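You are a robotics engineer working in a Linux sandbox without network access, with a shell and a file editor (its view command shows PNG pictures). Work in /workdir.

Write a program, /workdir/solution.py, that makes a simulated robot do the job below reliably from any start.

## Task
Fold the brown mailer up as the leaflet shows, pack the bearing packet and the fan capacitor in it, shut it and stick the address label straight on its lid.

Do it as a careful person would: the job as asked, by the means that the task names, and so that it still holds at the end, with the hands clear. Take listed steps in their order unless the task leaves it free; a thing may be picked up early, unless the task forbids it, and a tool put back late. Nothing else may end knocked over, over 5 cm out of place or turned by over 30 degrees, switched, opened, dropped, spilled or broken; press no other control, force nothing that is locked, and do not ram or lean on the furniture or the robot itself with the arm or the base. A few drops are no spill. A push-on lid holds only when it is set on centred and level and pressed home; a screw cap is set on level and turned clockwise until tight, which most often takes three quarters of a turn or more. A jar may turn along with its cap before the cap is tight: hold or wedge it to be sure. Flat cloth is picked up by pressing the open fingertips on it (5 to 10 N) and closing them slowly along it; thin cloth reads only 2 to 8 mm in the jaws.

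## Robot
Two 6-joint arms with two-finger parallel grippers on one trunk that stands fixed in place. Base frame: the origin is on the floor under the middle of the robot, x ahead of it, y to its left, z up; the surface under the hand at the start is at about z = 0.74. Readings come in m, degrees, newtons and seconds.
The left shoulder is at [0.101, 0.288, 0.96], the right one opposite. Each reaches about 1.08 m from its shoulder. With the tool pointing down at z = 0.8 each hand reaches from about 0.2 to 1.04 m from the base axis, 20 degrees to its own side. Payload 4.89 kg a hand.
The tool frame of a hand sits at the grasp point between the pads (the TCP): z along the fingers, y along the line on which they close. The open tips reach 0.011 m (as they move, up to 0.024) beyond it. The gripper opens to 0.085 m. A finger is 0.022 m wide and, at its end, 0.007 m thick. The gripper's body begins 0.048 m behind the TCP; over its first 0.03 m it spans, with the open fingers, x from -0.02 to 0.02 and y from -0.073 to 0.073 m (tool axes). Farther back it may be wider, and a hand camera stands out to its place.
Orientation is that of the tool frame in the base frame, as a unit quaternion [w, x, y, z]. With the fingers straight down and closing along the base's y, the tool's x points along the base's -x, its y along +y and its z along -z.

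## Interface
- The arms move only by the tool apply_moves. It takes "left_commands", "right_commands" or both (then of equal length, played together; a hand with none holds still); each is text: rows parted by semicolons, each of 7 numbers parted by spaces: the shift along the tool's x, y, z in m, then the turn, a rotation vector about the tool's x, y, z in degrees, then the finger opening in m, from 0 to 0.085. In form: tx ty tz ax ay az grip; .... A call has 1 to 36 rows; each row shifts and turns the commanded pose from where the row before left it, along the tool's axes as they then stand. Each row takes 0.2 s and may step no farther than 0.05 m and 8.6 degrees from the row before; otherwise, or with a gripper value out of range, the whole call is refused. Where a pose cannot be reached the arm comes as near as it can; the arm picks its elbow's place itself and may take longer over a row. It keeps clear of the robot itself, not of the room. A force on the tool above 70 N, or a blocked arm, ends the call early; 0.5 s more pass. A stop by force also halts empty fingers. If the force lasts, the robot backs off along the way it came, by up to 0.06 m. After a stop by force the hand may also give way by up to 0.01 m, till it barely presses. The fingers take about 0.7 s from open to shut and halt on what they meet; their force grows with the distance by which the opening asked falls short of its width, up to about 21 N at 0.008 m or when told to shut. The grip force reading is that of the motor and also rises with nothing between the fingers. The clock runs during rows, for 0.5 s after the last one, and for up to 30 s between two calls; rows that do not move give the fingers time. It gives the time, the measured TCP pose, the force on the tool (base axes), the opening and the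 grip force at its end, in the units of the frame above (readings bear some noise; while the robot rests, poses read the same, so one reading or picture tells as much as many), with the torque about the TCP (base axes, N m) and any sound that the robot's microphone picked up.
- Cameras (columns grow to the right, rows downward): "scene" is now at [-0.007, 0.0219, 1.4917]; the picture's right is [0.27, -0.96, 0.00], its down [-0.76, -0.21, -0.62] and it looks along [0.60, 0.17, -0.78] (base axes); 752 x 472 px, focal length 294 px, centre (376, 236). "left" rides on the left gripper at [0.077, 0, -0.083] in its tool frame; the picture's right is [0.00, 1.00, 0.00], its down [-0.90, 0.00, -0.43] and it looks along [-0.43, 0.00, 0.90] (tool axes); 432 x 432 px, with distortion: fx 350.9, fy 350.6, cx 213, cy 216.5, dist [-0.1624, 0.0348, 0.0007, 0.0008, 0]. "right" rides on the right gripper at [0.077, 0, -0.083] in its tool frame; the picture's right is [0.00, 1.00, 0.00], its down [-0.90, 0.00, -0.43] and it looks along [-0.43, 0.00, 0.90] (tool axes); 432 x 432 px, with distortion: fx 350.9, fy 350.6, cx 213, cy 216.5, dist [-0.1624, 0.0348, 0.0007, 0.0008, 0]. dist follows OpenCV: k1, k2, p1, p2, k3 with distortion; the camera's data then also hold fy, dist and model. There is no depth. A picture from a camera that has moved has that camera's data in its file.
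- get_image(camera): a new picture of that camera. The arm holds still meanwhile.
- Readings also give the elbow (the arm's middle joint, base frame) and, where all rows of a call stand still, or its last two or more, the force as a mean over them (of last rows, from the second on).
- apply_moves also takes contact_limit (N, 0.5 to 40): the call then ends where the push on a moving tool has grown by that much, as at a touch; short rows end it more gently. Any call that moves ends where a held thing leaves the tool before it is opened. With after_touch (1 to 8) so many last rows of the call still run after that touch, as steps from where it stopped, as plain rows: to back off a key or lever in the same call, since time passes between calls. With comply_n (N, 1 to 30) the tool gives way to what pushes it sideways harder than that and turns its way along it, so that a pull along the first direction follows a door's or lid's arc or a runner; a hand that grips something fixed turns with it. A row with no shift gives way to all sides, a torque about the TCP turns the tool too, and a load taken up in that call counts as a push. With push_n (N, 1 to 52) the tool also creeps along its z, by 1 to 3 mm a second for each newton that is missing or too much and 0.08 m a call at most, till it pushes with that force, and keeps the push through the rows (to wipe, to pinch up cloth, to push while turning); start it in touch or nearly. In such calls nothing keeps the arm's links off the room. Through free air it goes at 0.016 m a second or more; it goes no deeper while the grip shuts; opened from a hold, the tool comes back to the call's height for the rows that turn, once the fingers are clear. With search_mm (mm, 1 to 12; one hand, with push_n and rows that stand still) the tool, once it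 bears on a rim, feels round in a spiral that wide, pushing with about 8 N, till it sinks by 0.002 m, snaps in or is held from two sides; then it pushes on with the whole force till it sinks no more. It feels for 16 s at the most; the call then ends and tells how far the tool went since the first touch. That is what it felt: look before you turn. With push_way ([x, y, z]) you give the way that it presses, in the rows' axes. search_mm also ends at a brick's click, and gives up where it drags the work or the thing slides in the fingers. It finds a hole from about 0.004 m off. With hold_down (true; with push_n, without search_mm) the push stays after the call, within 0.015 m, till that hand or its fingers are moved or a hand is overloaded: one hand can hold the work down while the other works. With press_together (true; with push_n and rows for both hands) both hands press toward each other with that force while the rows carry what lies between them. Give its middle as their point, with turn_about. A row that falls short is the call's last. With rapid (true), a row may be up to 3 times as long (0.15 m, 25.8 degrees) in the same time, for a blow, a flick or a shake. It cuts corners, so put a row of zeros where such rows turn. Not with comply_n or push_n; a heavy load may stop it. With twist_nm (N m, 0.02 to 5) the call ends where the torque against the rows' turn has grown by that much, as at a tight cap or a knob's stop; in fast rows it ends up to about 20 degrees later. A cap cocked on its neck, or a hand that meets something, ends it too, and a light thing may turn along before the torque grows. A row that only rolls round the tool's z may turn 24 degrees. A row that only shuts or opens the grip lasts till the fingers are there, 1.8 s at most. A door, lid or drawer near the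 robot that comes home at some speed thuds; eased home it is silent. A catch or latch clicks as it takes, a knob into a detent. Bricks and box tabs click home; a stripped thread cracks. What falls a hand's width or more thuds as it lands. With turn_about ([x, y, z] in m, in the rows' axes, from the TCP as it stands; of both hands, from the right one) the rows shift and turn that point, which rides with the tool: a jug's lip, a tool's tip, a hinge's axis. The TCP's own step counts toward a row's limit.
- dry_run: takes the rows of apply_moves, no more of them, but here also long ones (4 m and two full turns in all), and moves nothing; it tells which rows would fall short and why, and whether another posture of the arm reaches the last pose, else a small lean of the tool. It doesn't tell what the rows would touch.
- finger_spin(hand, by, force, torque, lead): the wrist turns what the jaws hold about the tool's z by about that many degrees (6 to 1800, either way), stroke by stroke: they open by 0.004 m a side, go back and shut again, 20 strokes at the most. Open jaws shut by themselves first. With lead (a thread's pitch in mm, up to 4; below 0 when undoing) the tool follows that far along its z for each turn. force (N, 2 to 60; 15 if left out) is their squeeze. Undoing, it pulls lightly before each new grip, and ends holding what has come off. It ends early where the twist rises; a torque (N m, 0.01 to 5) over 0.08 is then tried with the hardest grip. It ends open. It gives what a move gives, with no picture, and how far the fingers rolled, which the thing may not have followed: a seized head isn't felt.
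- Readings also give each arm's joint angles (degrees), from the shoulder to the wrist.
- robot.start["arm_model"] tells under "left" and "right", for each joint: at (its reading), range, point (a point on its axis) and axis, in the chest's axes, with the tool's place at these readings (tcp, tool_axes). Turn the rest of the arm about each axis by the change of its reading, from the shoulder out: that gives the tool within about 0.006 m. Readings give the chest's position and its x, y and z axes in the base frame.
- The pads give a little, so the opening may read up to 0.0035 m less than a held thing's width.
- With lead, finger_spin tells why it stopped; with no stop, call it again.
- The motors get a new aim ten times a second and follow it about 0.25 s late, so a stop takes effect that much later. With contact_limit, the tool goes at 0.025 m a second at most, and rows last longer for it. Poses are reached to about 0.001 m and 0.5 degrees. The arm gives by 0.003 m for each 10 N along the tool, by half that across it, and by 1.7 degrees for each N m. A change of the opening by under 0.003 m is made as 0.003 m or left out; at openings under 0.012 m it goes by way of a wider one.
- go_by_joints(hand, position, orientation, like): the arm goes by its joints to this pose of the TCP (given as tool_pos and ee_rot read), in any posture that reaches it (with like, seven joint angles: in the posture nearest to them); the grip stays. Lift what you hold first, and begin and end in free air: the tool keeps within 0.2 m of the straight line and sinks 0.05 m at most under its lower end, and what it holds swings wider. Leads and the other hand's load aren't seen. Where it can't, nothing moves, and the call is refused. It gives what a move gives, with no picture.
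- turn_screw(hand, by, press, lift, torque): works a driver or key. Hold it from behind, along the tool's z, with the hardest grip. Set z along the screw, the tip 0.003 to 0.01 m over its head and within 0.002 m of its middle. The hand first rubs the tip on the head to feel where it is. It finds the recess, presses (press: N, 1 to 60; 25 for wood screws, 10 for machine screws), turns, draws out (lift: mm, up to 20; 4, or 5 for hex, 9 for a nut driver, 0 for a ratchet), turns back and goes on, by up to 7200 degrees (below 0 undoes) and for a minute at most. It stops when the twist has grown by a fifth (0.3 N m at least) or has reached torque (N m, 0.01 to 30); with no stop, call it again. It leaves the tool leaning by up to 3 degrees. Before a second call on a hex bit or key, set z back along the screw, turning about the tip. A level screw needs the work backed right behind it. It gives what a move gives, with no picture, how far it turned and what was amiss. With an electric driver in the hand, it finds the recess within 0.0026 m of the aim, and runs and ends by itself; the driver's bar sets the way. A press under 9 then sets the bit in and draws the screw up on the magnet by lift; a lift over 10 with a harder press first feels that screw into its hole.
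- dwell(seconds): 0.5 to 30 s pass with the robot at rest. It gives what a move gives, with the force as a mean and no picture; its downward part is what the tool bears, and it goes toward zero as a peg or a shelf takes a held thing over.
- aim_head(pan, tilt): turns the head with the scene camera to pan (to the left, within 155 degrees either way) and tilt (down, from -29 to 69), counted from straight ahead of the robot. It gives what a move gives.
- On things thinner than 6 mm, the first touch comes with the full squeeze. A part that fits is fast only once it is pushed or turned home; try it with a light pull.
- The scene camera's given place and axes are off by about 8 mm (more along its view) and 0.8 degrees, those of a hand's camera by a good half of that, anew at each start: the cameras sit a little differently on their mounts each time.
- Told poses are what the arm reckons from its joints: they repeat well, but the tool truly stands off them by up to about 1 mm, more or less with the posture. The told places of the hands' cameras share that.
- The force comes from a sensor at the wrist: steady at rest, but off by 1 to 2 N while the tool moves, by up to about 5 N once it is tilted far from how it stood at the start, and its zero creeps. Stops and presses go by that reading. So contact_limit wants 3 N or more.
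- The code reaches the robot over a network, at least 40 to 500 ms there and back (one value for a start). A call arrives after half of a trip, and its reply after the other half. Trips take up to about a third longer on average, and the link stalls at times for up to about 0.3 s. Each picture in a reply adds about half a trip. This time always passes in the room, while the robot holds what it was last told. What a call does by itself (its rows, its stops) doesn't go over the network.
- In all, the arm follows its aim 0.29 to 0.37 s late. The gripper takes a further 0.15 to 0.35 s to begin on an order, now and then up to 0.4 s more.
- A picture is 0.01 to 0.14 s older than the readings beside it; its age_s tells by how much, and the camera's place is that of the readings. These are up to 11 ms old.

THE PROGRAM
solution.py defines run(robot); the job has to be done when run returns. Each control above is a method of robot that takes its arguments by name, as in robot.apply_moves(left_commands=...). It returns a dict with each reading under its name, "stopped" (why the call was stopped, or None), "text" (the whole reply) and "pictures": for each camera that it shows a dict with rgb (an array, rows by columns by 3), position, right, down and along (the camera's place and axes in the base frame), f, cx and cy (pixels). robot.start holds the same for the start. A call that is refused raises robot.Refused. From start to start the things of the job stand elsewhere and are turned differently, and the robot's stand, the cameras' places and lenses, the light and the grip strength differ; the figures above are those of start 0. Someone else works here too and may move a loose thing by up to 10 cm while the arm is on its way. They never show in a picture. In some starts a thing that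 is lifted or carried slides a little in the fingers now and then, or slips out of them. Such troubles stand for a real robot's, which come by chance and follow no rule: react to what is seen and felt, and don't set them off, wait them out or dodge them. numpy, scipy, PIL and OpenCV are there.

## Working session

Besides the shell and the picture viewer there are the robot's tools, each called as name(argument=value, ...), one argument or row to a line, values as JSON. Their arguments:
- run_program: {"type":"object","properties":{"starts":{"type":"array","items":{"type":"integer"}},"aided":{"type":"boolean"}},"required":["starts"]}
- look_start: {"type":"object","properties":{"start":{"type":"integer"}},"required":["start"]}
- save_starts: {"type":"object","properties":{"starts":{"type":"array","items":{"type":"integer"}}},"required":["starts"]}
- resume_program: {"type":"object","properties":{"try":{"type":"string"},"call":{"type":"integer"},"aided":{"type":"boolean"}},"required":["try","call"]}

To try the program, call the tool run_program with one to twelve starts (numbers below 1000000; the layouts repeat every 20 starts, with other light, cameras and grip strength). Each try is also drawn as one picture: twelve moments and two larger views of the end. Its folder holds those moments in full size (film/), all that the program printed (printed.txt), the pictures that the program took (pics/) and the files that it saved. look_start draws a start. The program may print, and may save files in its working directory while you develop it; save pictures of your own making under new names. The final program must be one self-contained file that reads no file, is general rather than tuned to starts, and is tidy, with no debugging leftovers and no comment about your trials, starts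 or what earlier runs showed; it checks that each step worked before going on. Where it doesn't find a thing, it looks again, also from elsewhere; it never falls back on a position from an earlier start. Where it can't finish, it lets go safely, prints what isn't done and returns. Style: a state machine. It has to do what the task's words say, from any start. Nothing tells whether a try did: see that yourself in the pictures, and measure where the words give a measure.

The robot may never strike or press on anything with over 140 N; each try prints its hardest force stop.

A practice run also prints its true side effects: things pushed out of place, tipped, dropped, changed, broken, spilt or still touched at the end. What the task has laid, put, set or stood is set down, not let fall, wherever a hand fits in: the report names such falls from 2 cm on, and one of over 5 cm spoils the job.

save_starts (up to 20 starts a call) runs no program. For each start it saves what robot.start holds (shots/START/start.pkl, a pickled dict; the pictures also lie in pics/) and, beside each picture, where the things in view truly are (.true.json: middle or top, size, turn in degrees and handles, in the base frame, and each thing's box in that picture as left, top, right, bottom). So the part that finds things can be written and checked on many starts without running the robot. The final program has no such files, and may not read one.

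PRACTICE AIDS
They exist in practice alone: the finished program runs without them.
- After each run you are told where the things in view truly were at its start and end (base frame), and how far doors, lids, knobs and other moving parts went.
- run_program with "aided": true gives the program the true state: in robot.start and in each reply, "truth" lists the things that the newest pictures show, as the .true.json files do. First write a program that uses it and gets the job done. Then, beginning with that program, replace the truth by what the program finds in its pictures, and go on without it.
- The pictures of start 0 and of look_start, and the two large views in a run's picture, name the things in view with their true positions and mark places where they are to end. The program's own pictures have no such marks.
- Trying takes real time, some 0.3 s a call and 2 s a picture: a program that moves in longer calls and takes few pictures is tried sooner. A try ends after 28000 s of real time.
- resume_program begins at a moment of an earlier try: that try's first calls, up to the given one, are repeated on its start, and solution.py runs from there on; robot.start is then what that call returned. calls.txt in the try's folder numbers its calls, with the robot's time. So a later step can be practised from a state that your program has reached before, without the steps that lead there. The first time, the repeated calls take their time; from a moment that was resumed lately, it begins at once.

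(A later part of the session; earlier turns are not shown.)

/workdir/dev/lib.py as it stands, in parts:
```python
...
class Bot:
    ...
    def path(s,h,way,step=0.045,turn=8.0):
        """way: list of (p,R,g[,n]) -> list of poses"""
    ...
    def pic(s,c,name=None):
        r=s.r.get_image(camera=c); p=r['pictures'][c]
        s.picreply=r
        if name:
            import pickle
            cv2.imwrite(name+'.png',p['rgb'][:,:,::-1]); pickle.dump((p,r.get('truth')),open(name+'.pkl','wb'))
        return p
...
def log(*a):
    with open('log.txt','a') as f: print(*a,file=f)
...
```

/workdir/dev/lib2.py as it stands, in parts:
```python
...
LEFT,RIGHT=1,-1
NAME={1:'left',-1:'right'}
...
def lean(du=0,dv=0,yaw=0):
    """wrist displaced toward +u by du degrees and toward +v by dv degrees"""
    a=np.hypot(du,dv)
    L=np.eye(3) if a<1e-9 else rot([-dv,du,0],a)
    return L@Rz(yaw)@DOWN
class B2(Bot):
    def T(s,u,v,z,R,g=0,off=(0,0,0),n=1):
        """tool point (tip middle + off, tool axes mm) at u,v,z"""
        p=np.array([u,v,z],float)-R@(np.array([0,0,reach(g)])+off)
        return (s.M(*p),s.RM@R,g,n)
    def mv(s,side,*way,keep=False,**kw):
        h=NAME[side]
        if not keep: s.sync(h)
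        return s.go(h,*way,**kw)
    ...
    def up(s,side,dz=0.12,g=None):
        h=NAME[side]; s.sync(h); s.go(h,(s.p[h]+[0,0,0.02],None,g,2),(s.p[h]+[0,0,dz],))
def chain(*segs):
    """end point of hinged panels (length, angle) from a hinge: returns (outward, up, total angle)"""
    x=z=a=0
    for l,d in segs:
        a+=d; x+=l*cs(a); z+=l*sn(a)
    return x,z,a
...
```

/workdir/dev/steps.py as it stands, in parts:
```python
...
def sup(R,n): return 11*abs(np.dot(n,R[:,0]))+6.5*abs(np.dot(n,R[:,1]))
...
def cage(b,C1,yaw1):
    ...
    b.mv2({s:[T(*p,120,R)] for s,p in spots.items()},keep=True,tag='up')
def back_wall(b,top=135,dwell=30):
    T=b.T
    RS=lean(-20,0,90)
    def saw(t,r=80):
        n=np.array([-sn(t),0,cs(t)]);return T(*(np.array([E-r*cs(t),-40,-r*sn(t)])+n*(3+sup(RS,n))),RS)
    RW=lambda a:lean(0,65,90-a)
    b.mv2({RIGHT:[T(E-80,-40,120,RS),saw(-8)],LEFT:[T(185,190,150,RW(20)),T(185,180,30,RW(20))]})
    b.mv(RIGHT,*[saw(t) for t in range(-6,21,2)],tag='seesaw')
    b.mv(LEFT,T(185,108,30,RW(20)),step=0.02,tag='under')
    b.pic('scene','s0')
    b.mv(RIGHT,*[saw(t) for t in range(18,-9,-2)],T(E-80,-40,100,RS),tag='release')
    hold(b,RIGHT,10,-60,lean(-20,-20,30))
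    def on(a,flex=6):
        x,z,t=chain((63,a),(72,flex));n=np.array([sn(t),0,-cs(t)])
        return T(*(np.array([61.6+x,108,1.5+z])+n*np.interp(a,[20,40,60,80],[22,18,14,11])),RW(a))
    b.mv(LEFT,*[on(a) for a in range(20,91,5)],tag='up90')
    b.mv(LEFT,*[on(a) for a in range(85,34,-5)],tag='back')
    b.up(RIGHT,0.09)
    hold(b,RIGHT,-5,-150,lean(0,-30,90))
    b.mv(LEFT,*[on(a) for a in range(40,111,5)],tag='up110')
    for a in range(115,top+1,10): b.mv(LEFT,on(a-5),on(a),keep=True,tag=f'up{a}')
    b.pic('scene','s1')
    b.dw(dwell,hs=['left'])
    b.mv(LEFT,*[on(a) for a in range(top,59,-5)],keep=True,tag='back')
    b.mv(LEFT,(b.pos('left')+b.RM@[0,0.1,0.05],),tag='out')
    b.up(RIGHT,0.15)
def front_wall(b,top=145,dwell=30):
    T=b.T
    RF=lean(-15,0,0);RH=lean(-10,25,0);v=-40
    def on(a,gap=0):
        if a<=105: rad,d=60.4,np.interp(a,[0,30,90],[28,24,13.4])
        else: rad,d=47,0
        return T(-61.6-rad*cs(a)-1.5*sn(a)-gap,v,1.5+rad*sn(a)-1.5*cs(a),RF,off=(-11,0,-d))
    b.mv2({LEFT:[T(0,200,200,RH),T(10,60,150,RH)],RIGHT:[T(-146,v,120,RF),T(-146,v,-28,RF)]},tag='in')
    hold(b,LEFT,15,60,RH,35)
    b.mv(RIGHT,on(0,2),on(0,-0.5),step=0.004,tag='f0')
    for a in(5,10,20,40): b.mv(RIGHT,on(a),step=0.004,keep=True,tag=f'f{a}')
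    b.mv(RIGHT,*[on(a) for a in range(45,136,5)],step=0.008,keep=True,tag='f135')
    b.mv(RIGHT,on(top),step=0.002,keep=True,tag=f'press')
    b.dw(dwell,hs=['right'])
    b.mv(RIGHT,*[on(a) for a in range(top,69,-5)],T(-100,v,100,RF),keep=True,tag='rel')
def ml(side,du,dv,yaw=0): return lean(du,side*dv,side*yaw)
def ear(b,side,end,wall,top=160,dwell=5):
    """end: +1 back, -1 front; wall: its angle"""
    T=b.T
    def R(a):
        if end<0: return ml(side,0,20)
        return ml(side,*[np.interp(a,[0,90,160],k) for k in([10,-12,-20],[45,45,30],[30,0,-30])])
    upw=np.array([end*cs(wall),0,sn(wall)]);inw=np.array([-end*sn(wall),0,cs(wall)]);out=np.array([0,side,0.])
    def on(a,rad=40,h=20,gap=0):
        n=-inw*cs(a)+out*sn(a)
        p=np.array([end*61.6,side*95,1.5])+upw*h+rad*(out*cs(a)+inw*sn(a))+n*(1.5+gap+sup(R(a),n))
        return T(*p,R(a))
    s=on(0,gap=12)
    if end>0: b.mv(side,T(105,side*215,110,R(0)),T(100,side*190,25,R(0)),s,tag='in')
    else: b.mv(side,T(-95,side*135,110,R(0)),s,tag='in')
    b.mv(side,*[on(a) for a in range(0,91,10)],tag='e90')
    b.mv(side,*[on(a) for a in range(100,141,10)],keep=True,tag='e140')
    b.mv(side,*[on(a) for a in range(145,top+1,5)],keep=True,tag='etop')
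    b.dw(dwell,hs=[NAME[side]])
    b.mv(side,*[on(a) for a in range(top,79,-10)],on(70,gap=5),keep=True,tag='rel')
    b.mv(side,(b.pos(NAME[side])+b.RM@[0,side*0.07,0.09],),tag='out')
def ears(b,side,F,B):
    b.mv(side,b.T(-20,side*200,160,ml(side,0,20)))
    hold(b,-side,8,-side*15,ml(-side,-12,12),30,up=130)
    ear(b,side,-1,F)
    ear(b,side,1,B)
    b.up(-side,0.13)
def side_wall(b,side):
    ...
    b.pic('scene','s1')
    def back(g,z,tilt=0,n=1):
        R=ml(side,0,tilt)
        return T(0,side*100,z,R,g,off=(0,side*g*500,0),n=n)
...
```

```bash
cd /workdir; dev/l; python3 - <<'E'
import cv2,glob
r=sorted(glob.glob('/workdir/runs/*'))[-1]
ims=[cv2.resize(cv2.imread(f'{r}/s{i}.png')[170:350,330:550],None,fx=2.5,fy=2.5,interpolation=cv2.INTER_CUBIC) for i in range(4)]
import numpy as np
cv2.imwrite('/workdir/dev/v.png',np.vstack([np.hstack(ims[:2]),np.hstack(ims[2:])]))
E
```

```text
[256] hold l:3.3,19.9,27.4 e=0.3,-0.1,-1.4 F=-3.2,5.7,30.4 (rF=-3,0,-2) | F=77 B=67 lid=1 eLF=92 eRF=90 eLB=89 eRB=90 wL=8 @[0.433, 0.049, 0.741] -91.0 t0
[259] under (lF=-3,6,29) r:-44.8,-238.9,-9.1 e=0.2,-1.1,-0.2 F=-4.4,-5.7,-1.2 | F=77 B=67 lid=1 Rt=1 eLF=92 eRF=90 eLB=89 eRB=90 @[0.433, 0.049, 0.741] -91.0 t0
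[261] l45 (lF=-3,6,30) r:-45.0,-203.2,86.1 e=0.0,-0.5,-0.0 F=-2.1,-0.9,-3.0 | F=77 B=67 lid=1 Ro=36 Rt=9 Ri=8 eLF=92 eRF=90 eLB=89 eRB=90 @[0.433, 0.049, 0.741] -91.0 t0
[264] l85 (lF=-2,5,30) r:0.6,-131.5,130.2 e=0.6,-0.5,0.1 F=-3.0,0.1,-0.6 | F=77 B=67 Ro=80 Rt=5 Ri=4 eLF=92 eRF=90 eLB=89 eRB=90 @[0.433, 0.049, 0.741] -91.0 t0
[267] open (lF=-3,5,30) r:0.7,-148.9,111.6 e=0.7,-0.4,0.2 F=-2.7,-0.1,-0.2 w=60.5 | F=77 B=67 Ro=82 Rt=4 Ri=4 eLF=92 eRF=90 eLB=89 eRB=90 @[0.433, 0.049, 0.741] -91.0 t0
[270] o135 (lF=-2,5,29) r:0.8,-104.2,108.4 e=0.8,-0.4,0.8 F=-1.2,-0.6,1.4 w=60.9 | F=77 B=67 Ro=94 Rt=20 Ri=14 eLF=92 eRF=110 eLB=89 eRB=101 @[0.433, 0.049, 0.741] -91.0 t0
[272] o180 (lF=-3,6,30) r:0.8,-86.1,82.8 e=0.8,-0.6,1.4 F=-1.0,-0.1,3.3 w=60.9 | F=77 B=67 Ro=94 Rt=41 Ri=41 eLF=92 eRF=110 eLB=89 eRB=105 @[0.433, 0.049, 0.741] -91.0 t0
[276] down (lF=-1,7,28) r:2.1,-78.1,75.2 e=2.1,-1.1,21.4 F=-8.8,-15.9,51.6 w=47.3 | F=77 B=67 Ro=95 Rt=18 Ri=90 eLF=92 eRF=112 eLB=89 eRB=102 @[0.434, 0.049, 0.741] -91.0 t0
[277] g0.037 (lF=-1,6,29) r:2.0,-77.1,75.1 e=2.0,4.4,24.1 F=-8.8,-1.0,58.2 w=42.2 | F=77 B=67 Ro=93 Rt=15 Ri=96 eLF=92 eRF=107 eLB=89 eRB=98 @[0.434, 0.049, 0.741] -91.0 t0
[279] g0.028 (lF=-1,5,29) r:2.1,-78.8,73.8 e=2.1,7.2,23.9 F=-7.4,11.2,57.3 w=42.8 | F=76 B=67 Ro=92 Rt=12 Ri=102 eLF=92 eRF=101 eLB=89 eRB=94 @[0.434, 0.049, 0.741] -91.0 t0
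[280] g0.019 (lF=-2,5,30) r:2.4,-81.6,75.4 e=2.4,8.9,27.0 F=-5.2,-2.7,10.0 w=39.1 STOP stopped in row 3 (right hand): the held thing left the tool; the commanded pose is now the measured one | F=76 B=67 Ro=90 Rt=13 Ri=102 eLF=92 eRF=91 eLB=89 eRB=91 @[0.434, 0.049, 0.741] -91.0 t0
[282] g0.012 (lF=-4,3,6) r:2.6,-82.7,75.0 e=2.6,11.3,27.5 F=-4.5,-0.5,7.9 w=38.8 STOP stopped in row 3 (right hand): the force on the tool passed its limit at 72 N (the readings are from after the | F=76 B=68 Lo=1 Ro=90 Rt=13 Ri=103 eLF=92 eRF=90 eLB=89 eRB=89 @[0.434, 0.049, 0.741] -91.0 t0
[284] pinch r:3.3,-83.9,74.7 e=3.3,11.3,27.2 F=-5.1,-0.3,7.0 w=38.4 STOP stopped in row 4 (right hand): the held thing left the tool; the commanded pose is now the measured one | F=76 B=68 Lo=1 Ro=90 Rt=14 Ri=103 eLF=92 eRF=90 eLB=89 eRB=89 @[0.434, 0.047, 0.741] -91.0 t0
40.0, -200.0]
chest position: [0.0002, 0.0001, 0.96]
chest axes: [[1.0, 0.0, 0.0001], [0.0, 1.0, -0.0002], [-0.0001, 0.0002, 1.0]]
head pan, tilt: [15.5, 51.6]
stops so far: 1, the hardest at 72 N
stopped in row 4 (right hand): the held thing left the tool; the commanded pose is now the measured one
[286] open (lF=-1,6,1) r:3.3,-87.8,67.4 e=3.3,7.4,19.9 F=-3.7,13.5,48.3 w=59.5 | F=76 B=69 Lo=1 Ro=90 Rt=14 Ri=104 eLF=92 eRF=90 eLB=89 eRB=89 @[0.434, 0.047, 0.741] -91.0 t0
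[289] dw l:5.2,18.1,28.4 e=1.9,-1.8,1.0 F=-0.1,0.8,1.4 r:0.7,-89.8,145.2 e=-2.7,-2.0,-22.2 F=-0.2,-0.5,-0.9 w=40.5 | F=76 B=69 Ro=54 Rt=21 Ri=61 eLF=91 eRF=90 eLB=89 eRB=88 @[0.433, 0.039, 0.741] -91.0 t0
```

View /workdir/dev/v.png

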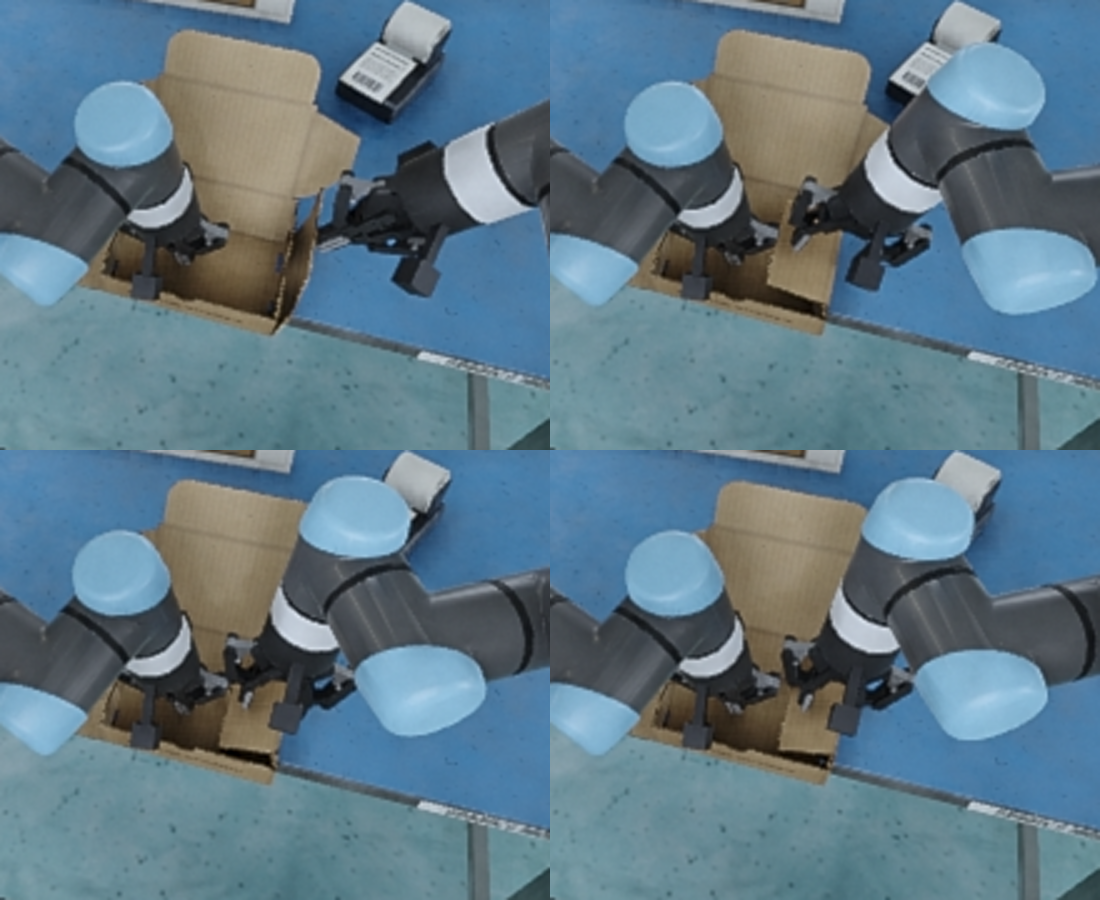

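```bash
cd /workdir
python3 - <<'E'
s=open('/workdir/dev/steps.py').read()
a=s.index("    b.mv(LEFT,*[on(a) for a in range(40,111,5)]");z=s.index("    b.mv(LEFT,(b.pos('left')+b.RM@[0,0.1,0.05],)")
s=s[:a]+'''    def at(a,s,v,R):
        x,z,t=chain((min(s,63),a),(max(s-63,0),6*max(s-63,0)/72));n=np.array([sn(t),0,-cs(t)])
        return T(*(np.array([61.6+x,v,1.5+z])+n*(1.5+sup(R,n))),R)
    RP=lean(10,10,-110)
    way=[on(a) for a in range(40,126,5)]+[at(125,125,70,lean(5,48,-65)),at(125,100,35,lean(10,25,-100)),at(125,70,10,RP),at(125,48,0,RP)]
    b.mv(LEFT,*way[:-4],tag='up125')
    for w in way[-4:]: b.mv(LEFT,w,step=0.015,keep=True,tag='slide')
    press=[at(a,48,0,RP) for a in range(130,top+1,5)]
    for w in press[-4:]: b.mv(LEFT,w,step=0.003,keep=True,tag='press')
    b.pic('scene','s1')
    b.dw(dwell,hs=['left'])
    b.mv(LEFT,*(way[5:]+press)[::-1],step=0.015,keep=True,tag='back')
'''+s[z:]
s=s.replace("def back_wall(b,top=135,dwell=30)","def back_wall(b,top=160,dwell=8)").replace("def front_wall(b,top=145,dwell=30)","def front_wall(b,top=155,dwell=8)")
s=s.replace("top=160,dwell=5):","top=145,dwell=4):").replace("def on(a,rad=40,h=20,gap=0):","def on(a,rad=40,gap=0):\n        h=np.interp(a,[0,90,145],[22,30,12])")
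open('/workdir/dev/steps.py','w').write(s)
E
cat > solution.py <<'E'
import sys,re; sys.path.insert(0,'/workdir/dev')
from steps import *
def run(robot):
    b=B2(robot)
    b.C=np.array([0.4905,0.082,0.74]); b.RM=Rz(0.6)
    cage(b,[0.430,0.05,0.74],0)
    b.tp()
    back_wall(b)
    b.tp()
    front_wall(b)
    b.tp()
    b.up(LEFT,0.13)
    ears(b,RIGHT,85,85)
    b.tp()
    ears(b,LEFT,85,85)
    b.mv(RIGHT,b.T(-20,-200,200,lean()))
    b.pic('scene','s1')
    b.dw(1)
E
cat > dev/l <<'E'
#!/bin/bash
# last log; optional grep pattern; angles only shown when changed
cat $(ls -d /workdir/runs/* | tail -1)/log.txt | grep -E "${1:-.}" | python3 -c "
import sys,re
last={}
for l in sys.stdin:
    l=l.rstrip()
    l=re.sub(r' \([lr]F=[^)]*\)','',l)
    if ' | ' in l:
        a,t=l.split(' | ',1);ang,_,pos=t.partition('@')
        d=dict(x.split('=') for x in ang.split())
        ch=[f'{k}={v}' for k,v in d.items() if abs(int(v)-last.get(k,0))>1]
        for k,v in d.items():
            if abs(int(v)-last.get(k,0))>1: last[k]=int(v)
        if pos!=last.get('@'): ch.append('@'+pos.replace(' ',''));last['@']=pos
        l=a+(' | '+' '.join(ch) if ch else '')
    print(re.sub(r' e=(-?[01]\.\d,){2}-?[01]\.\d','',l))
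"
E
```

```text
(no output)
```

run_program(
  starts=[0],
  aided=true,
)

```text
start 0: the program ran to its end; ended at 208 s after 87 calls; force stops 1, the hardest at 70 N; side effects: none; picture: runs/019_start0/film.png
truly, at the start (base frame, m): brown mailer middle [0.49, 0.082, 0.741], turned -89.0 degrees; bearing packet middle [0.679, 0.474, 0.749], turned 154.0 degrees; brown mailer inside top [0.494, 0.082, 0.743], turned -89.0 degrees; fan capacitor middle [0.579, 0.408, 0.749], turned 7.0 degrees; address label middle [0.745, -0.123, 0.81], turned -117.0 degrees; brown mailer right lid wing middle [0.677, -0.027, 0.741], turned to 0.0 degrees (shut 90.0, open 0.0); brown mailer right back ear middle [0.583, -0.04, 0.741], turned to 0.0 degrees (shut 90.0, open 0.0); brown mailer left inner wall middle [0.489, 0.281, 0.741], turned to 0.0 degrees (shut 90.0, open 0.0); label feeder middle [0.794, -0.147, 0.792], turned -117.0 degrees; brown mailer right wall top middle [0.492, -0.083, 0.741], turned to 0.0 degrees (shut 90.0, open 0.0); brown mailer right outer wall middle [0.492, -0.048, 0.741], turned to 0.0 degrees (shut 90.0, open 0.0); brown mailer lid middle [0.675, 0.083, 0.741], turned to -0.0 degrees (shut 90.0, open 0.0); brown mailer right inner wall middle [0.492, -0.118, 0.741], turned to 0.0 degrees (shut 90.0, open 0.0); brown mailer left wall top middle [0.489, 0.246, 0.741], turned to 0.0 degrees (shut 90.0, open 0.0); brown mailer back wall middle [0.584, 0.083, 0.741], turned to -0.0 degrees (shut 90.0, open 0.0); brown mailer tuck flap middle [0.763, 0.084, 0.741], turned to -0.0 degrees (shut 90.0, open 0.0)
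truly, at the end (base frame, m): brown mailer middle [0.412, 0.01, 0.741], turned -52.0 degrees; bearing packet middle [0.679, 0.474, 0.749], turned 154.0 degrees; brown mailer inside top [0.415, 0.012, 0.743], turned -52.0 degrees; fan capacitor middle [0.579, 0.408, 0.749], turned 7.0 degrees; address label middle [0.745, -0.123, 0.81], turned -117.0 degrees; brown mailer left lid wing middle [0.392, 0.134, 0.865], turned to 8.0 degrees (shut 90.0, open 0.0); brown mailer left back ear middle [0.386, 0.144, 0.772], turned to 2.1 degrees (shut 90.0, open 0.0); brown mailer right lid wing middle [0.529, -0.039, 0.865], turned to 0.0 degrees (shut 90.0, open 0.0); brown mailer right front ear middle [0.441, -0.092, 0.775], turned to 82.9 degrees (shut 90.0, open 0.0); brown mailer tuck flap middle [0.462, 0.048, 0.952], turned to -0.0 degrees (shut 90.0, open 0.0); brown mailer lid middle [0.462, 0.048, 0.864], turned to 1.5 degrees (shut 90.0, open 0.0); brown mailer front wall middle [0.36, -0.03, 0.772], turned to 81.7 degrees (shut 90.0, open 0.0); brown mailer back wall middle [0.461, 0.048, 0.773], turned to 88.5 degrees (shut 90.0, open 0.0); brown mailer left wall top middle [0.312, 0.141, 0.742], turned to 0.7 degrees (shut 90.0, open 0.0); brown mailer right back ear middle [0.499, -0.046, 0.772], turned to 83.4 degrees (shut 90.0, open 0.0); brown mailer left inner wall middle [0.291, 0.168, 0.742], turned to -0.0 degrees (shut 90.0, open 0.0)
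truly, parts that move: brown mailer right lid wing turns from 90 (shut) to 0 (open) degrees: 0 at the start, 0 to 0 on the way, 0 at the end; brown mailer right back ear turns from 90 (shut) to 0 (open) degrees: 0 at the start, -29.4 to 143.9 on the way, 83.4 at the end; brown mailer left inner wall turns from 90 (shut) to 0 (open) degrees: 0 at the start, 0 to 0 on the way, -0 at the end; brown mailer right wall top turns from 90 (shut) to 0 (open) degrees: 0 at the start, 0 to 1.7 on the way, 1.1 at the end; brown mailer right outer wall turns from 90 (shut) to 0 (open) degrees: 0 at the start, -0.2 to 2.5 on the way, -0 at the end; brown mailer lid turns from 90 (shut) to 0 (open) degrees: -0 at the start, -0.2 to 8.4 on the way, 1.5 at the end; brown mailer right inner wall turns from 90 (shut) to 0 (open) degrees: 0 at the start, 0 to 0 on the way, -0 at the end; brown mailer left wall top turns from 90 (shut) to 0 (open) degrees: 0 at the start, 0 to 1.1 on the way, 0.7 at the end
```

```bash
cd /workdir; dev/l | tail -n +9
```

```text
[36] back l:179.7,128.9,80.7 F=0.5,7.5,-4.5 | B=36 lid=1 wL=8
[44] hold r:-4.2,-162.4,28.3 F=-6.2,-1.8,28.6 | Rt=2 @[0.43,0.049,0.742]-92.0t0
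[48] up125 l:-13.1,130.3,125.5 F=1.0,6.1,-4.7 | lid=6 wL=12 @[0.429,0.049,0.742]-92.0t0
[50] slide l:-2.9,88.2,125.0 F=0.6,5.3,-2.8 | wL=8
[52] slide l:13.0,45.6,109.4 F=1.3,2.7,-1.2 | B=122 lid=4
[53] slide l:32.0,14.0,87.2 F=1.5,0.7,1.5
[54] slide l:44.5,4.3,69.4 F=1.7,1.0,1.5 | B=120 lid=1
[56] press l:30.6,4.5,57.8 F=6.5,-0.1,3.1 | B=137 eLB=-2 eRB=-3
[58] press l:28.4,4.4,55.9 e=2.1,0.2,3.2 F=7.1,0.1,6.0 | B=140 eLB=-7 eRB=-7
[59] press l:26.9,4.4,54.0 e=2.9,0.2,4.9 F=7.8,1.7,9.6 | B=143 eLB=-12 eRB=-12 @[0.429,0.049,0.741]-91.0t0
[60] press l:25.4,4.4,52.0 e=3.4,0.3,6.8 F=6.7,2.3,15.5 | B=145 eLB=-18 eRB=-18
[69] dw l:24.1,4.3,50.1 e=2.1,0.1,4.9 F=4.4,1.9,11.1 | B=148 eLB=-29 eRB=-29
[77] back l:124.1,129.4,132.6 F=-0.5,6.2,-5.3 | B=88 eLB=-14 eRB=-14 @[0.429,0.049,0.742]-91.0t0
[78] out l:123.7,230.0,182.4 F=-0.3,5.8,-5.2
[84] in l:6.1,70.2,172.8 F=-0.9,2.7,-2.3 r:-151.8,-41.3,-4.8 F=-0.9,-0.6,0.7
[89] hold l:10.3,70.8,25.7 e=-0.7,0.6,-2.5 F=-4.5,4.2,34.6 | @[0.429,0.049,0.741]-91.0t0
[91] f0 r:-134.4,-40.7,-7.1 e=-3.3,-0.7,-0.6 F=-12.1,-3.6,0.4 | F=-2
[92] f5 r:-134.2,-40.8,-1.7 e=-2.5,-0.8,-1.1 F=-8.0,-2.3,-1.6 | F=3
[93] f10 r:-133.5,-40.7,4.1 e=-2.2,-0.7,-1.2 F=-8.0,-1.4,-2.4 | F=9
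[94] f20 r:-131.0,-40.8,15.0 F=-6.7,-4.4,-2.9 | F=19 @[0.43,0.049,0.741]-91.0t0
[96] f40 r:-120.7,-40.1,37.0 F=-4.0,-0.1,-3.7 | F=40
[101] f135 r:-46.3,-39.6,57.7 F=-2.0,-0.6,2.7 | F=132
[104] press r:-38.2,-39.4,48.2 e=-1.7,0.6,4.9 F=-10.5,-3.1,12.9 | F=147 eLF=-28 eRF=-28
[112] dw r:-36.9,-39.6,46.5 e=-0.4,0.4,3.2 F=-6.1,-1.1,9.4 | F=149 eLF=-38 eRF=-38
[117] rel r:-106.1,-39.5,123.7 F=0.2,0.0,-0.4 | F=88 eLF=-19 eRF=-19
[126] hold l:3.5,20.3,27.6 F=-2.6,5.0,30.2
[128] in r:-88.2,-142.8,44.4 F=-1.5,-0.0,0.0 | eRF=-14
[130] e90 r:-23.8,-111.5,57.3 F=-2.7,-1.6,-1.3 | F=90 eRF=92
[132] e140 r:-26.5,-82.4,40.6 F=-1.2,-0.6,0.5 | eRF=139
[133] etop r:-28.0,-79.1,39.0 F=-1.9,-0.3,0.3 | F=88 eRF=144
[138] dw r:-27.9,-79.2,39.1 F=-1.7,-0.4,0.3
[140] rel r:-32.3,-132.7,54.9 F=-1.1,0.5,-0.8 | F=81 eRF=84
[142] out r:-30.5,-202.1,144.5 F=-1.2,0.7,-0.5
[145] in r:93.0,-152.7,37.8 F=-2.9,0.9,-1.8
[148] e90 r:19.1,-118.8,51.8 F=-2.4,-0.7,-0.3 | B=92 eRB=88
[150] e140 r:21.9,-84.2,37.5 F=-1.7,-1.4,-0.6 | B=88 eRB=140
[151] etop r:23.2,-81.3,35.8 F=-2.6,-0.5,0.3 | eRB=144 @[0.431,0.049,0.741]-91.0t0
[155] dw r:23.5,-81.5,35.9 F=-2.2,-0.6,0.4 | B=86
[158] rel r:29.3,-140.4,49.8 F=-2.5,0.6,-1.8 | B=79 eRB=84
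[159] out r:28.7,-209.9,139.4 F=-2.8,1.0,-2.5
[170] hold r:2.7,-20.2,27.5 F=-5.0,-3.7,29.3
[171] in l:-90.9,143.6,72.8 e=-2.8,0.3,28.8 F=-2.6,2.7,2.9 STOP stopped in row 5 (right hand): the force on the tool passed its limit at 70 N (the readings are from after the | F=74 eLF=-15 @[0.43,0.049,0.742]-91.0t0
[174] e90 l:-23.3,111.0,56.2 F=-0.4,2.5,-2.0 | F=91 eLF=88 @[0.432,0.046,0.741]-90.0t0
[176] e140 l:-26.0,81.7,39.7 F=1.1,2.8,-0.6 | eLF=136
[177] etop l:-27.6,78.6,38.3 F=-0.3,2.4,-0.7 | F=88 eLF=141
[182] dw l:-27.6,78.5,38.3 F=-0.2,2.5,-0.9
[184] rel l:-31.3,132.0,54.3 F=-0.2,1.4,-1.8 | F=82 eLF=82
[185] out l:-31.9,202.1,144.3 F=-0.7,2.0,-1.6
[188] in l:94.1,152.1,38.0 F=0.0,4.0,-2.9 | eLB=-12
[191] e90 l:18.9,118.9,51.6 F=0.0,5.2,-3.5 | B=92 eLB=2 wL=13 @[0.41,0.037,0.742]-75.0t0
[193] e140 l:21.4,85.8,37.8 F=0.4,7.6,-0.9 | lid=3 wL=11 @[0.412,0.012,0.741]-55.0t0
[194] etop l:23.0,81.8,35.8 F=0.2,8.0,-0.6 | @[0.412,0.01,0.741]-53.0t0
[198] dw l:23.0,81.7,35.7 F=0.4,7.9,-0.7
[201] rel l:28.7,141.1,49.2 F=-0.4,4.9,-3.4 | B=88 wL=8 @[0.412,0.01,0.741]-52.0t0
[202] out l:28.1,210.9,139.9 F=-0.8,4.5,-3.7
[208] dw l:28.3,210.5,139.6 F=-0.5,5.0,-3.8 r:-20.1,-199.9,224.0 F=-0.1,0.6,-0.3
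```

```bash
cd /workdir; python3 - <<'E'
s=open('/workdir/dev/steps.py').read()
s=s.replace("def on(a,rad=40,gap=0):\n        h=np.interp(a,[0,90,145],[22,30,12])","def on(a,rad=40,gap=0,h=None):\n        h=h or np.interp(a,[0,90,145],[22,28,13])")
s=s.replace("s=on(0,gap=12)","s=on(-22,gap=9)").replace("T(105,side*215,110,R(0)),T(100,side*190,25,R(0))","T(115,side*215,110,R(0)),T(112,side*190,25,R(0))").replace("T(-95,side*135,110,R(0))","T(-105,side*130,110,R(0))")
s=s.replace("*[on(a) for a in range(0,91,10)],tag='e90')","*[on(a) for a in range(-20,91,10)])").replace("keep=True,tag='e140')","keep=True)")
s=s.replace("*[on(a) for a in range(top,79,-10)],on(70,gap=5)","*[on(a,h=13) for a in range(top,79,-10)],on(70,gap=5,h=13)").replace("b.dw(dwell,hs=[NAME[side]])","b.dw(dwell,tag='')").replace("[0,side*0.07,0.09],),tag='out')","[0,side*0.07,0.10],))")
a=s.index("    def back(g,z,tilt=0,n=1):")
s=s[:a]+'''    def back(g,z,tilt=0,n=1,v=100.5):
        R=ml(side,0,tilt)
        return T(0,side*v,z,R,g,off=(0,side*g*500,0),n=n)
    b.mv(side,back(0.06,50,14,2),back(0.055,48,12,4),keep=True,tag='back')
    for g,z,t in((0.05,43,8),(0.044,38,4),(0.036,34,0),(0.028,31,0),(0.02,28,0),(0.013,26,0)):
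        r=b.mv(side,back(g,z,t,4),keep=True,tag=f'g{g}')
        if abs(r[h+'_contact_force'][2])>25: return
    b.pic('scene','s2')
    w=back(0.0097,25,v=99.7)
    b.mv(side,(w[0],w[1],0.0,4),keep=True,tag='pinch');log(b.last['text'][-200:])
    b.pic('scene','s3')
    b.mv(side,(w[0],w[1],0.04,4),keep=True,tag='open')
    b.up(side,0.1)
    b.dw(1)
'''
open('/workdir/dev/steps.py','w').write(s)
E
cat > solution.py <<'E'
import sys,re; sys.path.insert(0,'/workdir/dev')
from steps import *
def run(robot):
    b=B2(robot)
    b.tp()
    b.up(LEFT,0.13)
    ears(b,RIGHT,88,88)
    b.tp()
    ears(b,LEFT,88,88)
    b.mv(RIGHT,b.T(-20,-200,200,lean()))
    b.pic('scene','s1')
    b.dw(1)
    b.tp()
    side_wall(b,RIGHT)
E
grep -n "" runs/019*/calls.txt | awk '$2>110 && $2<128'
```

```text
44:44 112.4 s dwell
45:45 117.2 s apply_moves
46:46 118.9 s apply_moves
47:47 120.7 s apply_moves
48:48 122.5 s apply_moves
49:49 124.1 s apply_moves
50:50 125.8 s apply_moves
51:51 127.6 s apply_moves
```

resume_program(
  try="019_start0",
  call=45,
  aided=true,
)

```text
start 0: the program ran to its end; ended at 256 s after 67 calls; force stops 0; side effects: spares box is still touched; picture: runs/020_start0/film.png
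truly, at the start (base frame, m): brown mailer middle [0.49, 0.082, 0.741], turned -89.0 degrees; bearing packet middle [0.679, 0.474, 0.749], turned 154.0 degrees; brown mailer inside top [0.494, 0.082, 0.743], turned -89.0 degrees; fan capacitor middle [0.579, 0.408, 0.749], turned 7.0 degrees; address label middle [0.745, -0.123, 0.81], turned -117.0 degrees; brown mailer right lid wing middle [0.677, -0.027, 0.741], turned to 0.0 degrees (shut 90.0, open 0.0); brown mailer right back ear middle [0.583, -0.04, 0.741], turned to 0.0 degrees (shut 90.0, open 0.0); brown mailer left inner wall middle [0.489, 0.281, 0.741], turned to 0.0 degrees (shut 90.0, open 0.0); label feeder middle [0.794, -0.147, 0.792], turned -117.0 degrees; brown mailer right wall top middle [0.492, -0.083, 0.741], turned to 0.0 degrees (shut 90.0, open 0.0); brown mailer right outer wall middle [0.492, -0.048, 0.741], turned to 0.0 degrees (shut 90.0, open 0.0); brown mailer lid middle [0.675, 0.083, 0.741], turned to -0.0 degrees (shut 90.0, open 0.0); brown mailer right inner wall middle [0.492, -0.118, 0.741], turned to 0.0 degrees (shut 90.0, open 0.0); brown mailer left wall top middle [0.489, 0.246, 0.741], turned to 0.0 degrees (shut 90.0, open 0.0); brown mailer back wall middle [0.584, 0.083, 0.741], turned to -0.0 degrees (shut 90.0, open 0.0); brown mailer tuck flap middle [0.763, 0.084, 0.741], turned to -0.0 degrees (shut 90.0, open 0.0)
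truly, at the end (base frame, m): brown mailer middle [0.433, 0.049, 0.741], turned -91.0 degrees; bearing packet middle [0.679, 0.474, 0.749], turned 154.0 degrees; brown mailer inside top [0.437, 0.049, 0.743], turned -91.0 degrees; fan capacitor middle [0.579, 0.408, 0.749], turned 7.0 degrees; brown mailer back wall middle [0.496, 0.048, 0.773], turned to 85.9 degrees (shut 90.0, open 0.0); brown mailer front wall middle [0.369, 0.05, 0.773], turned to 85.9 degrees (shut 90.0, open 0.0); brown mailer right lid wing middle [0.5, -0.062, 0.865], turned to 0.0 degrees (shut 90.0, open 0.0); brown mailer right inner wall middle [0.431, -0.061, 0.815], turned to 36.9 degrees (shut 90.0, open 0.0); brown mailer left back ear middle [0.47, 0.147, 0.774], turned to 83.6 degrees (shut 90.0, open 0.0); brown mailer left front ear middle [0.397, 0.148, 0.774], turned to 82.4 degrees (shut 90.0, open 0.0); brown mailer right wall top middle [0.431, -0.087, 0.794], turned to 56.6 degrees (shut 90.0, open 0.0); brown mailer left outer wall middle [0.434, 0.179, 0.741], turned to 0.0 degrees (shut 90.0, open 0.0); brown mailer lid middle [0.502, 0.048, 0.864], turned to 1.0 degrees (shut 90.0, open 0.0); brown mailer right front ear middle [0.395, -0.048, 0.774], turned to 83.7 degrees (shut 90.0, open 0.0); brown mailer right outer wall middle [0.431, -0.069, 0.766], turned to 51.3 degrees (shut 90.0, open 0.0); brown mailer tuck flap middle [0.507, 0.048, 0.952], turned to -0.0 degrees (shut 90.0, open 0.0)
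truly, parts that move: brown mailer right lid wing turns from 90 (shut) to 0 (open) degrees: 0 at the start, 0 to 0 on the way, 0 at the end; brown mailer right back ear turns from 90 (shut) to 0 (open) degrees: 0 at the start, -29.4 to 143.4 on the way, 83.7 at the end; brown mailer left inner wall turns from 90 (shut) to 0 (open) degrees: 0 at the start, 0 to 0 on the way, -0 at the end; brown mailer right wall top turns from 90 (shut) to 0 (open) degrees: 0 at the start, 0 to 98 on the way, 56.6 at the end; brown mailer right outer wall turns from 90 (shut) to 0 (open) degrees: 0 at the start, -0.2 to 90.4 on the way, 51.3 at the end; brown mailer lid turns from 90 (shut) to 0 (open) degrees: -0 at the start, -0 to 8.4 on the way, 1 at the end; brown mailer right inner wall turns from 90 (shut) to 0 (open) degrees: 0 at the start, 0 to 66.4 on the way, 36.9 at the end; brown mailer left wall top turns from 90 (shut) to 0 (open) degrees: 0 at the start, 0 to 0 on the way, -0 at the end
```

```bash
cd /workdir; dev/l
```

```text
[126] hold l:3.2,20.3,27.7 F=-5.1,4.0,29.9 | F=88 B=88 eLF=-19 eLB=-14 eRB=-14 wL=8 @[0.43,0.049,0.741]-91.0t0
[128] in r:-98.8,-131.2,44.6 F=-1.9,-0.4,0.2 | eRF=-19
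[134] etop r:-27.3,-79.7,38.6 F=-1.4,-0.3,-0.4 | eRF=143 @[0.431,0.049,0.741]-91.0t0
[141] rel r:-29.7,-132.2,39.0 F=-1.8,1.3,-0.7 | F=85 eRF=83
[146] in r:102.9,-141.4,38.7 F=-4.1,0.6,-2.2
[152] etop r:22.8,-81.2,35.0 F=-3.0,-0.9,-0.4 | eRB=143
[159] rel r:27.0,-140.4,32.6 F=-3.2,1.1,-2.2 | B=83 eRB=83
[171] hold r:2.9,-20.0,27.3 F=-4.4,-5.0,30.4
[172] in l:-98.6,131.7,45.1 F=0.3,1.6,-0.9
[178] etop l:-26.7,79.2,38.2 F=1.2,2.8,-0.8 | F=89 eLF=142
[185] rel l:-29.6,132.5,38.3 F=-0.0,1.6,-1.5 | F=85 eLF=82
[189] in l:101.5,141.8,38.3 F=0.1,4.0,-3.4
[196] etop l:23.5,81.2,34.5 F=-1.7,4.9,-2.1 | B=87 eLB=145
[203] rel l:27.6,140.0,32.9 F=-0.6,5.1,-3.8 | B=83 eLB=84
[210] dw l:28.4,209.8,132.2 F=-0.8,4.8,-3.5 r:-19.6,-199.0,225.1 F=-0.7,0.7,-0.6
[219] hold l:2.2,19.4,27.7 F=-8.1,1.0,30.4
[222] under r:-45.6,-239.2,-9.3 F=-1.7,-4.5,-0.9
[224] l45 r:-45.1,-202.8,85.7 F=-2.8,-0.1,-1.7 | Ro=36 Rt=9 Ri=8 @[0.432,0.049,0.741]-91.0t0
[227] l85 r:-0.4,-131.5,130.2 F=-3.3,-0.4,-0.5 | Ro=79 Rt=5 Ri=4 eRB=88
[230] open r:-0.2,-149.3,111.2 F=-1.5,0.4,-0.2 w=60.5 | Ro=82 eRF=88
[233] o135 r:-0.2,-104.2,107.7 F=-1.9,-1.6,0.4 w=60.5 | Ro=90 Rt=28 Ri=13 eRF=90 eRB=90
[236] o180 r:0.2,-85.9,81.7 F=-0.6,1.9,2.4 w=61.2 | Rt=70
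[238] back r:-0.4,-78.0,73.3 F=-0.5,2.1,2.2 w=56.4 | Rt=83
[239] g0.05 r:0.1,-78.8,67.6 F=-0.2,0.3,2.5 w=50.3 | Rt=90 Ri=20
[241] g0.044 r:-0.1,-80.6,61.7 F=-0.5,-0.1,2.8 w=44.9 | B=85 Rt=93 Ri=31
[242] g0.036 r:-0.4,-82.7,58.0 F=0.1,0.9,3.1 w=36.0 STOP stopped in row 4 (right hand): the held thing left the tool; the commanded pose is now the measured one | Rt=95 Ri=43
[244] g0.028 r:0.0,-86.2,55.2 F=-0.8,1.6,2.2 w=28.9 STOP stopped in row 4 (right hand): the held thing left the tool; the commanded pose is now the measured one | Rt=98 Ri=52
[246] g0.02 r:-0.3,-89.1,54.3 e=-0.3,1.4,2.0 F=1.5,2.0,-0.3 w=21.1 STOP stopped in row 4 (right hand): the held thing left the tool; the commanded pose is now the measured one | Ri=62
[248] g0.013 r:-0.2,-90.3,54.5 e=-0.2,3.7,4.0 F=-4.9,10.5,7.7 w=20.1 | Rt=96 Ri=66
[250] pinch r:-0.1,-90.4,54.5 e=-0.1,4.4,5.0 F=-3.9,13.6,11.1 w=20.1
s allow a turn about the tool's z of: [140.0, -200.0]
chest position: [-0.0007, 0.0003, 0.96]
chest axes: [[1.0, 0.0, 0.0008], [0.0, 1.0, -0.0002], [-0.0008, 0.0002, 1.0]]
head pan, tilt: [15.5, 51.6]
[253] open r:-0.5,-90.4,55.0 e=-0.5,4.4,5.5 F=-1.3,0.6,0.7 w=40.5 | Ro=88 Rt=91 Ri=55
[256] dw l:3.3,19.5,27.5 F=-5.5,1.4,30.0 r:0.4,-92.7,150.0 e=0.9,-2.3,-5.0 F=-0.2,-0.0,-1.1 w=40.1 | Ro=51 Rt=57 Ri=37 eRB=84 @[0.433,0.049,0.741]-91.0t0
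```

```bash
cd /workdir; cat > solution.py <<'E'
import sys,re; sys.path.insert(0,'/workdir/dev')
from steps import *
def run(robot):
    b=B2(robot)
    b.tp();side=RIGHT;T=b.T;h='right';b.g['right']=0.044;b.g['left']=0
    def back(g,z,tilt=0,n=1,v=100.5):
        R=ml(side,0,tilt)
        return T(0,side*v,z,R,g,off=(0,side*g*500,0),n=n)
    for g,z,t in((0.04,28,0),(0.036,20,0),(0.032,15,0),(0.025,15,0),(0.018,16,0),(0.012,17,0)):
        r=b.mv(side,back(g,z,t,4),tag=f'g{g}')
        if abs(r[h+'_contact_force'][2])>25: return
    w=back(0.0097,18,v=99.7)
    b.mv(side,(w[0],w[1],0.0,4),tag='pinch');log(b.last['text'][-200:])
    b.pic('scene','s3')
    b.mv(side,(w[0],w[1],0.04,4),keep=True,tag='open')
    b.up(side,0.1)
    b.dw(1)
E
sed -i "s/    if L\['stopped'\]: o+=' STOP'+.*/    if L['stopped']: o+=' STOP'+('' if 'as much as was asked' in L['stopped'] else ' left' if 'held thing left' in L['stopped'] else ' '+L['stopped'][:90])/" dev/lib.py
awk '$2>238 && $2<244' runs/020*/calls.txt
```

```text
101 239.3 s apply_moves
102 240.9 s apply_moves
103 242.3 s apply_moves
104 243.9 s apply_moves
```

resume_program(
  try="020_start0",
  call=102,
  aided=true,
)

```text
start 0: the program ran to its end; ended at 259 s after 11 calls; force stops 1, the hardest at 70 N; side effects: spares box is still touched; picture: runs/021_start0/film.png
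truly, at the start (base frame, m): brown mailer middle [0.49, 0.082, 0.741], turned -89.0 degrees; bearing packet middle [0.679, 0.474, 0.749], turned 154.0 degrees; brown mailer inside top [0.494, 0.082, 0.743], turned -89.0 degrees; fan capacitor middle [0.579, 0.408, 0.749], turned 7.0 degrees; address label middle [0.745, -0.123, 0.81], turned -117.0 degrees; brown mailer right lid wing middle [0.677, -0.027, 0.741], turned to 0.0 degrees (shut 90.0, open 0.0); brown mailer right back ear middle [0.583, -0.04, 0.741], turned to 0.0 degrees (shut 90.0, open 0.0); brown mailer left inner wall middle [0.489, 0.281, 0.741], turned to 0.0 degrees (shut 90.0, open 0.0); label feeder middle [0.794, -0.147, 0.792], turned -117.0 degrees; brown mailer right wall top middle [0.492, -0.083, 0.741], turned to 0.0 degrees (shut 90.0, open 0.0); brown mailer right outer wall middle [0.492, -0.048, 0.741], turned to 0.0 degrees (shut 90.0, open 0.0); brown mailer lid middle [0.675, 0.083, 0.741], turned to -0.0 degrees (shut 90.0, open 0.0); brown mailer right inner wall middle [0.492, -0.118, 0.741], turned to 0.0 degrees (shut 90.0, open 0.0); brown mailer left wall top middle [0.489, 0.246, 0.741], turned to 0.0 degrees (shut 90.0, open 0.0); brown mailer back wall middle [0.584, 0.083, 0.741], turned to -0.0 degrees (shut 90.0, open 0.0); brown mailer tuck flap middle [0.763, 0.084, 0.741], turned to -0.0 degrees (shut 90.0, open 0.0)
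truly, at the end (base frame, m): brown mailer middle [0.431, 0.046, 0.741], turned -91.0 degrees; bearing packet middle [0.679, 0.474, 0.749], turned 154.0 degrees; brown mailer inside top [0.435, 0.046, 0.743], turned -91.0 degrees; fan capacitor middle [0.579, 0.408, 0.749], turned 7.0 degrees; brown mailer back wall middle [0.495, 0.045, 0.773], turned to 85.8 degrees (shut 90.0, open 0.0); brown mailer front wall middle [0.367, 0.047, 0.773], turned to 85.9 degrees (shut 90.0, open 0.0); brown mailer right lid wing middle [0.499, -0.066, 0.865], turned to 0.0 degrees (shut 90.0, open 0.0); brown mailer right wall top middle [0.429, -0.049, 0.805], turned to 78.9 degrees (shut 90.0, open 0.0); brown mailer left front ear middle [0.396, 0.145, 0.774], turned to 82.3 degrees (shut 90.0, open 0.0); brown mailer right inner wall middle [0.429, -0.046, 0.775], turned to 100.3 degrees (shut 90.0, open 0.0); brown mailer right outer wall middle [0.429, -0.053, 0.773], turned to 89.6 degrees (shut 90.0, open 0.0); brown mailer left outer wall middle [0.433, 0.176, 0.742], turned to 0.3 degrees (shut 90.0, open 0.0); brown mailer right back ear middle [0.466, -0.05, 0.774], turned to 89.5 degrees (shut 90.0, open 0.0); brown mailer right front ear middle [0.393, -0.049, 0.774], turned to 89.5 degrees (shut 90.0, open 0.0); brown mailer lid middle [0.5, 0.045, 0.864], turned to 0.9 degrees (shut 90.0, open 0.0); brown mailer tuck flap middle [0.505, 0.044, 0.952], turned to -0.0 degrees (shut 90.0, open 0.0)
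truly, parts that move: brown mailer right lid wing turns from 90 (shut) to 0 (open) degrees: 0 at the start, 0 to 0 on the way, 0 at the end; brown mailer right back ear turns from 90 (shut) to 0 (open) degrees: 0 at the start, -13.7 to 143.4 on the way, 89.5 at the end; brown mailer left inner wall turns from 90 (shut) to 0 (open) degrees: 0 at the start, 0 to 0 on the way, -0 at the end; brown mailer right wall top turns from 90 (shut) to 0 (open) degrees: 0 at the start, 0 to 78.9 on the way, 78.9 at the end; brown mailer right outer wall turns from 90 (shut) to 0 (open) degrees: 0 at the start, 0 to 90.4 on the way, 89.6 at the end; brown mailer lid turns from 90 (shut) to 0 (open) degrees: -0 at the start, -0 to 1.4 on the way, 0.9 at the end; brown mailer right inner wall turns from 90 (shut) to 0 (open) degrees: 0 at the start, 0 to 100.3 on the way, 100.3 at the end; brown mailer left wall top turns from 90 (shut) to 0 (open) degrees: 0 at the start, -0.1 to 0 on the way, -0.1 at the end
```

```bash
cd /workdir; dev/l
```

```text
[243] g0.04 r:0.7,-81.9,54.8 e=0.7,-1.4,4.2 F=0.0,-7.3,11.0 w=40.1 | F=85 B=85 Ro=90 eLF=82 eRF=90 eRB=90 wL=8 @[0.432,0.049,0.741]-91.0t0
[244] g0.036 r:0.3,-81.9,51.1 e=0.3,0.6,8.0 F=-0.9,1.0,0.5 w=36.4 STOP stopped in row 3 (right hand): the force on the tool passed its limit at 70 N (the reading
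[245] g0.032 r:1.5,-85.5,41.6 e=1.5,-1.0,3.1 F=-0.9,-3.9,8.3 w=32.3
[247] g0.025 r:0.5,-86.9,39.6 F=2.7,-3.4,9.1 w=26.5
[249] g0.018 r:-0.0,-89.6,39.6 F=1.6,6.3,5.3 w=24.8 | @[0.432,0.047,0.741]-91.0t0
[251] g0.012 r:-0.4,-95.1,41.0 F=0.5,2.5,4.3 w=17.3 | @[0.431,0.045,0.741]-91.0t0
[253] pinch r:-0.7,-98.0,41.6 e=-0.7,-3.2,-0.9 F=-0.2,-5.1,3.8 w=9.2 | @[0.431,0.046,0.741]-91.0t0
[140.0, -200.0]
chest position: [-0.0003, -0.0003, 0.96]
chest axes: [[1.0, 0.0, 0.0001], [0.0, 1.0, 0.0001], [-0.0001, -0.0001, 1.0]]
head pan, tilt: [15.5, 51.6]
stops so far: 1, the hardest at 70 N
[256] open r:-0.9,-98.1,41.6 e=-0.9,-3.3,-0.9 F=-0.5,0.2,-0.8 w=40.5
[259] dw l:2.0,20.3,28.2 F=-1.6,2.4,2.4 r:-0.5,-95.8,140.5 e=0.4,2.3,-1.1 F=-0.6,0.5,0.0 w=40.5
```

```bash
cd /workdir; cat >> dev/lib.py <<'E'
_r0=Bot.report
def _rep2(s,tag,hs):
    with open('texts.txt','a') as f: print('#',tag,'\n',s.last['text'],file=f)
    _r0(s,tag,hs)
Bot.report=_rep2
E
cat > solution.py <<'E'
import sys,re; sys.path.insert(0,'/workdir/dev')
from steps import *
def run(robot):
    b=B2(robot)
    b.tp();side=RIGHT;T=b.T;h='right';b.g['right']=0.044;b.g['left']=0
    b.pic('left','l0')
    def back(g,z,tilt=0,n=1,v=100.5,cmd=None):
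        R=ml(side,0,tilt)
        w=T(0,side*v,z,R,g,off=(0,side*g*500,0),n=n)
        return (w[0],w[1],g if cmd is None else cmd,n)
    for g,z,t in((0.036,33,0),(0.028,30,0),(0.024,29,0),(0.024,22,0),(0.027,16,0)):
        r=b.mv(side,back(g,z,t,4),tag=f'g{g}')
        if abs(r[h+'_contact_force'][2])>25: return
    for k in range(7):
        w=b.last[h+'_grip_width']
        b.mv(side,back(w,16+k,0,4,v=101,cmd=0),tag='pinch')
    b.pic('left','l1')
    b.mv(side,(None,None,0.03,4),tag='open')
    b.up(side,0.1)
    b.pic('left','l2')
    R=ml(side,0,10,90)
    b.mv(side,T(10,side*95,100,R,n=4),T(10,side*95,72,R))
    b.mv(side,T(10,side*95,68,R,n=8),push_n=30,tag='top')
    b.up(side,0.1)
    b.pic('left','l3')
    b.dw(1)
E
```

```text
(no output)
```

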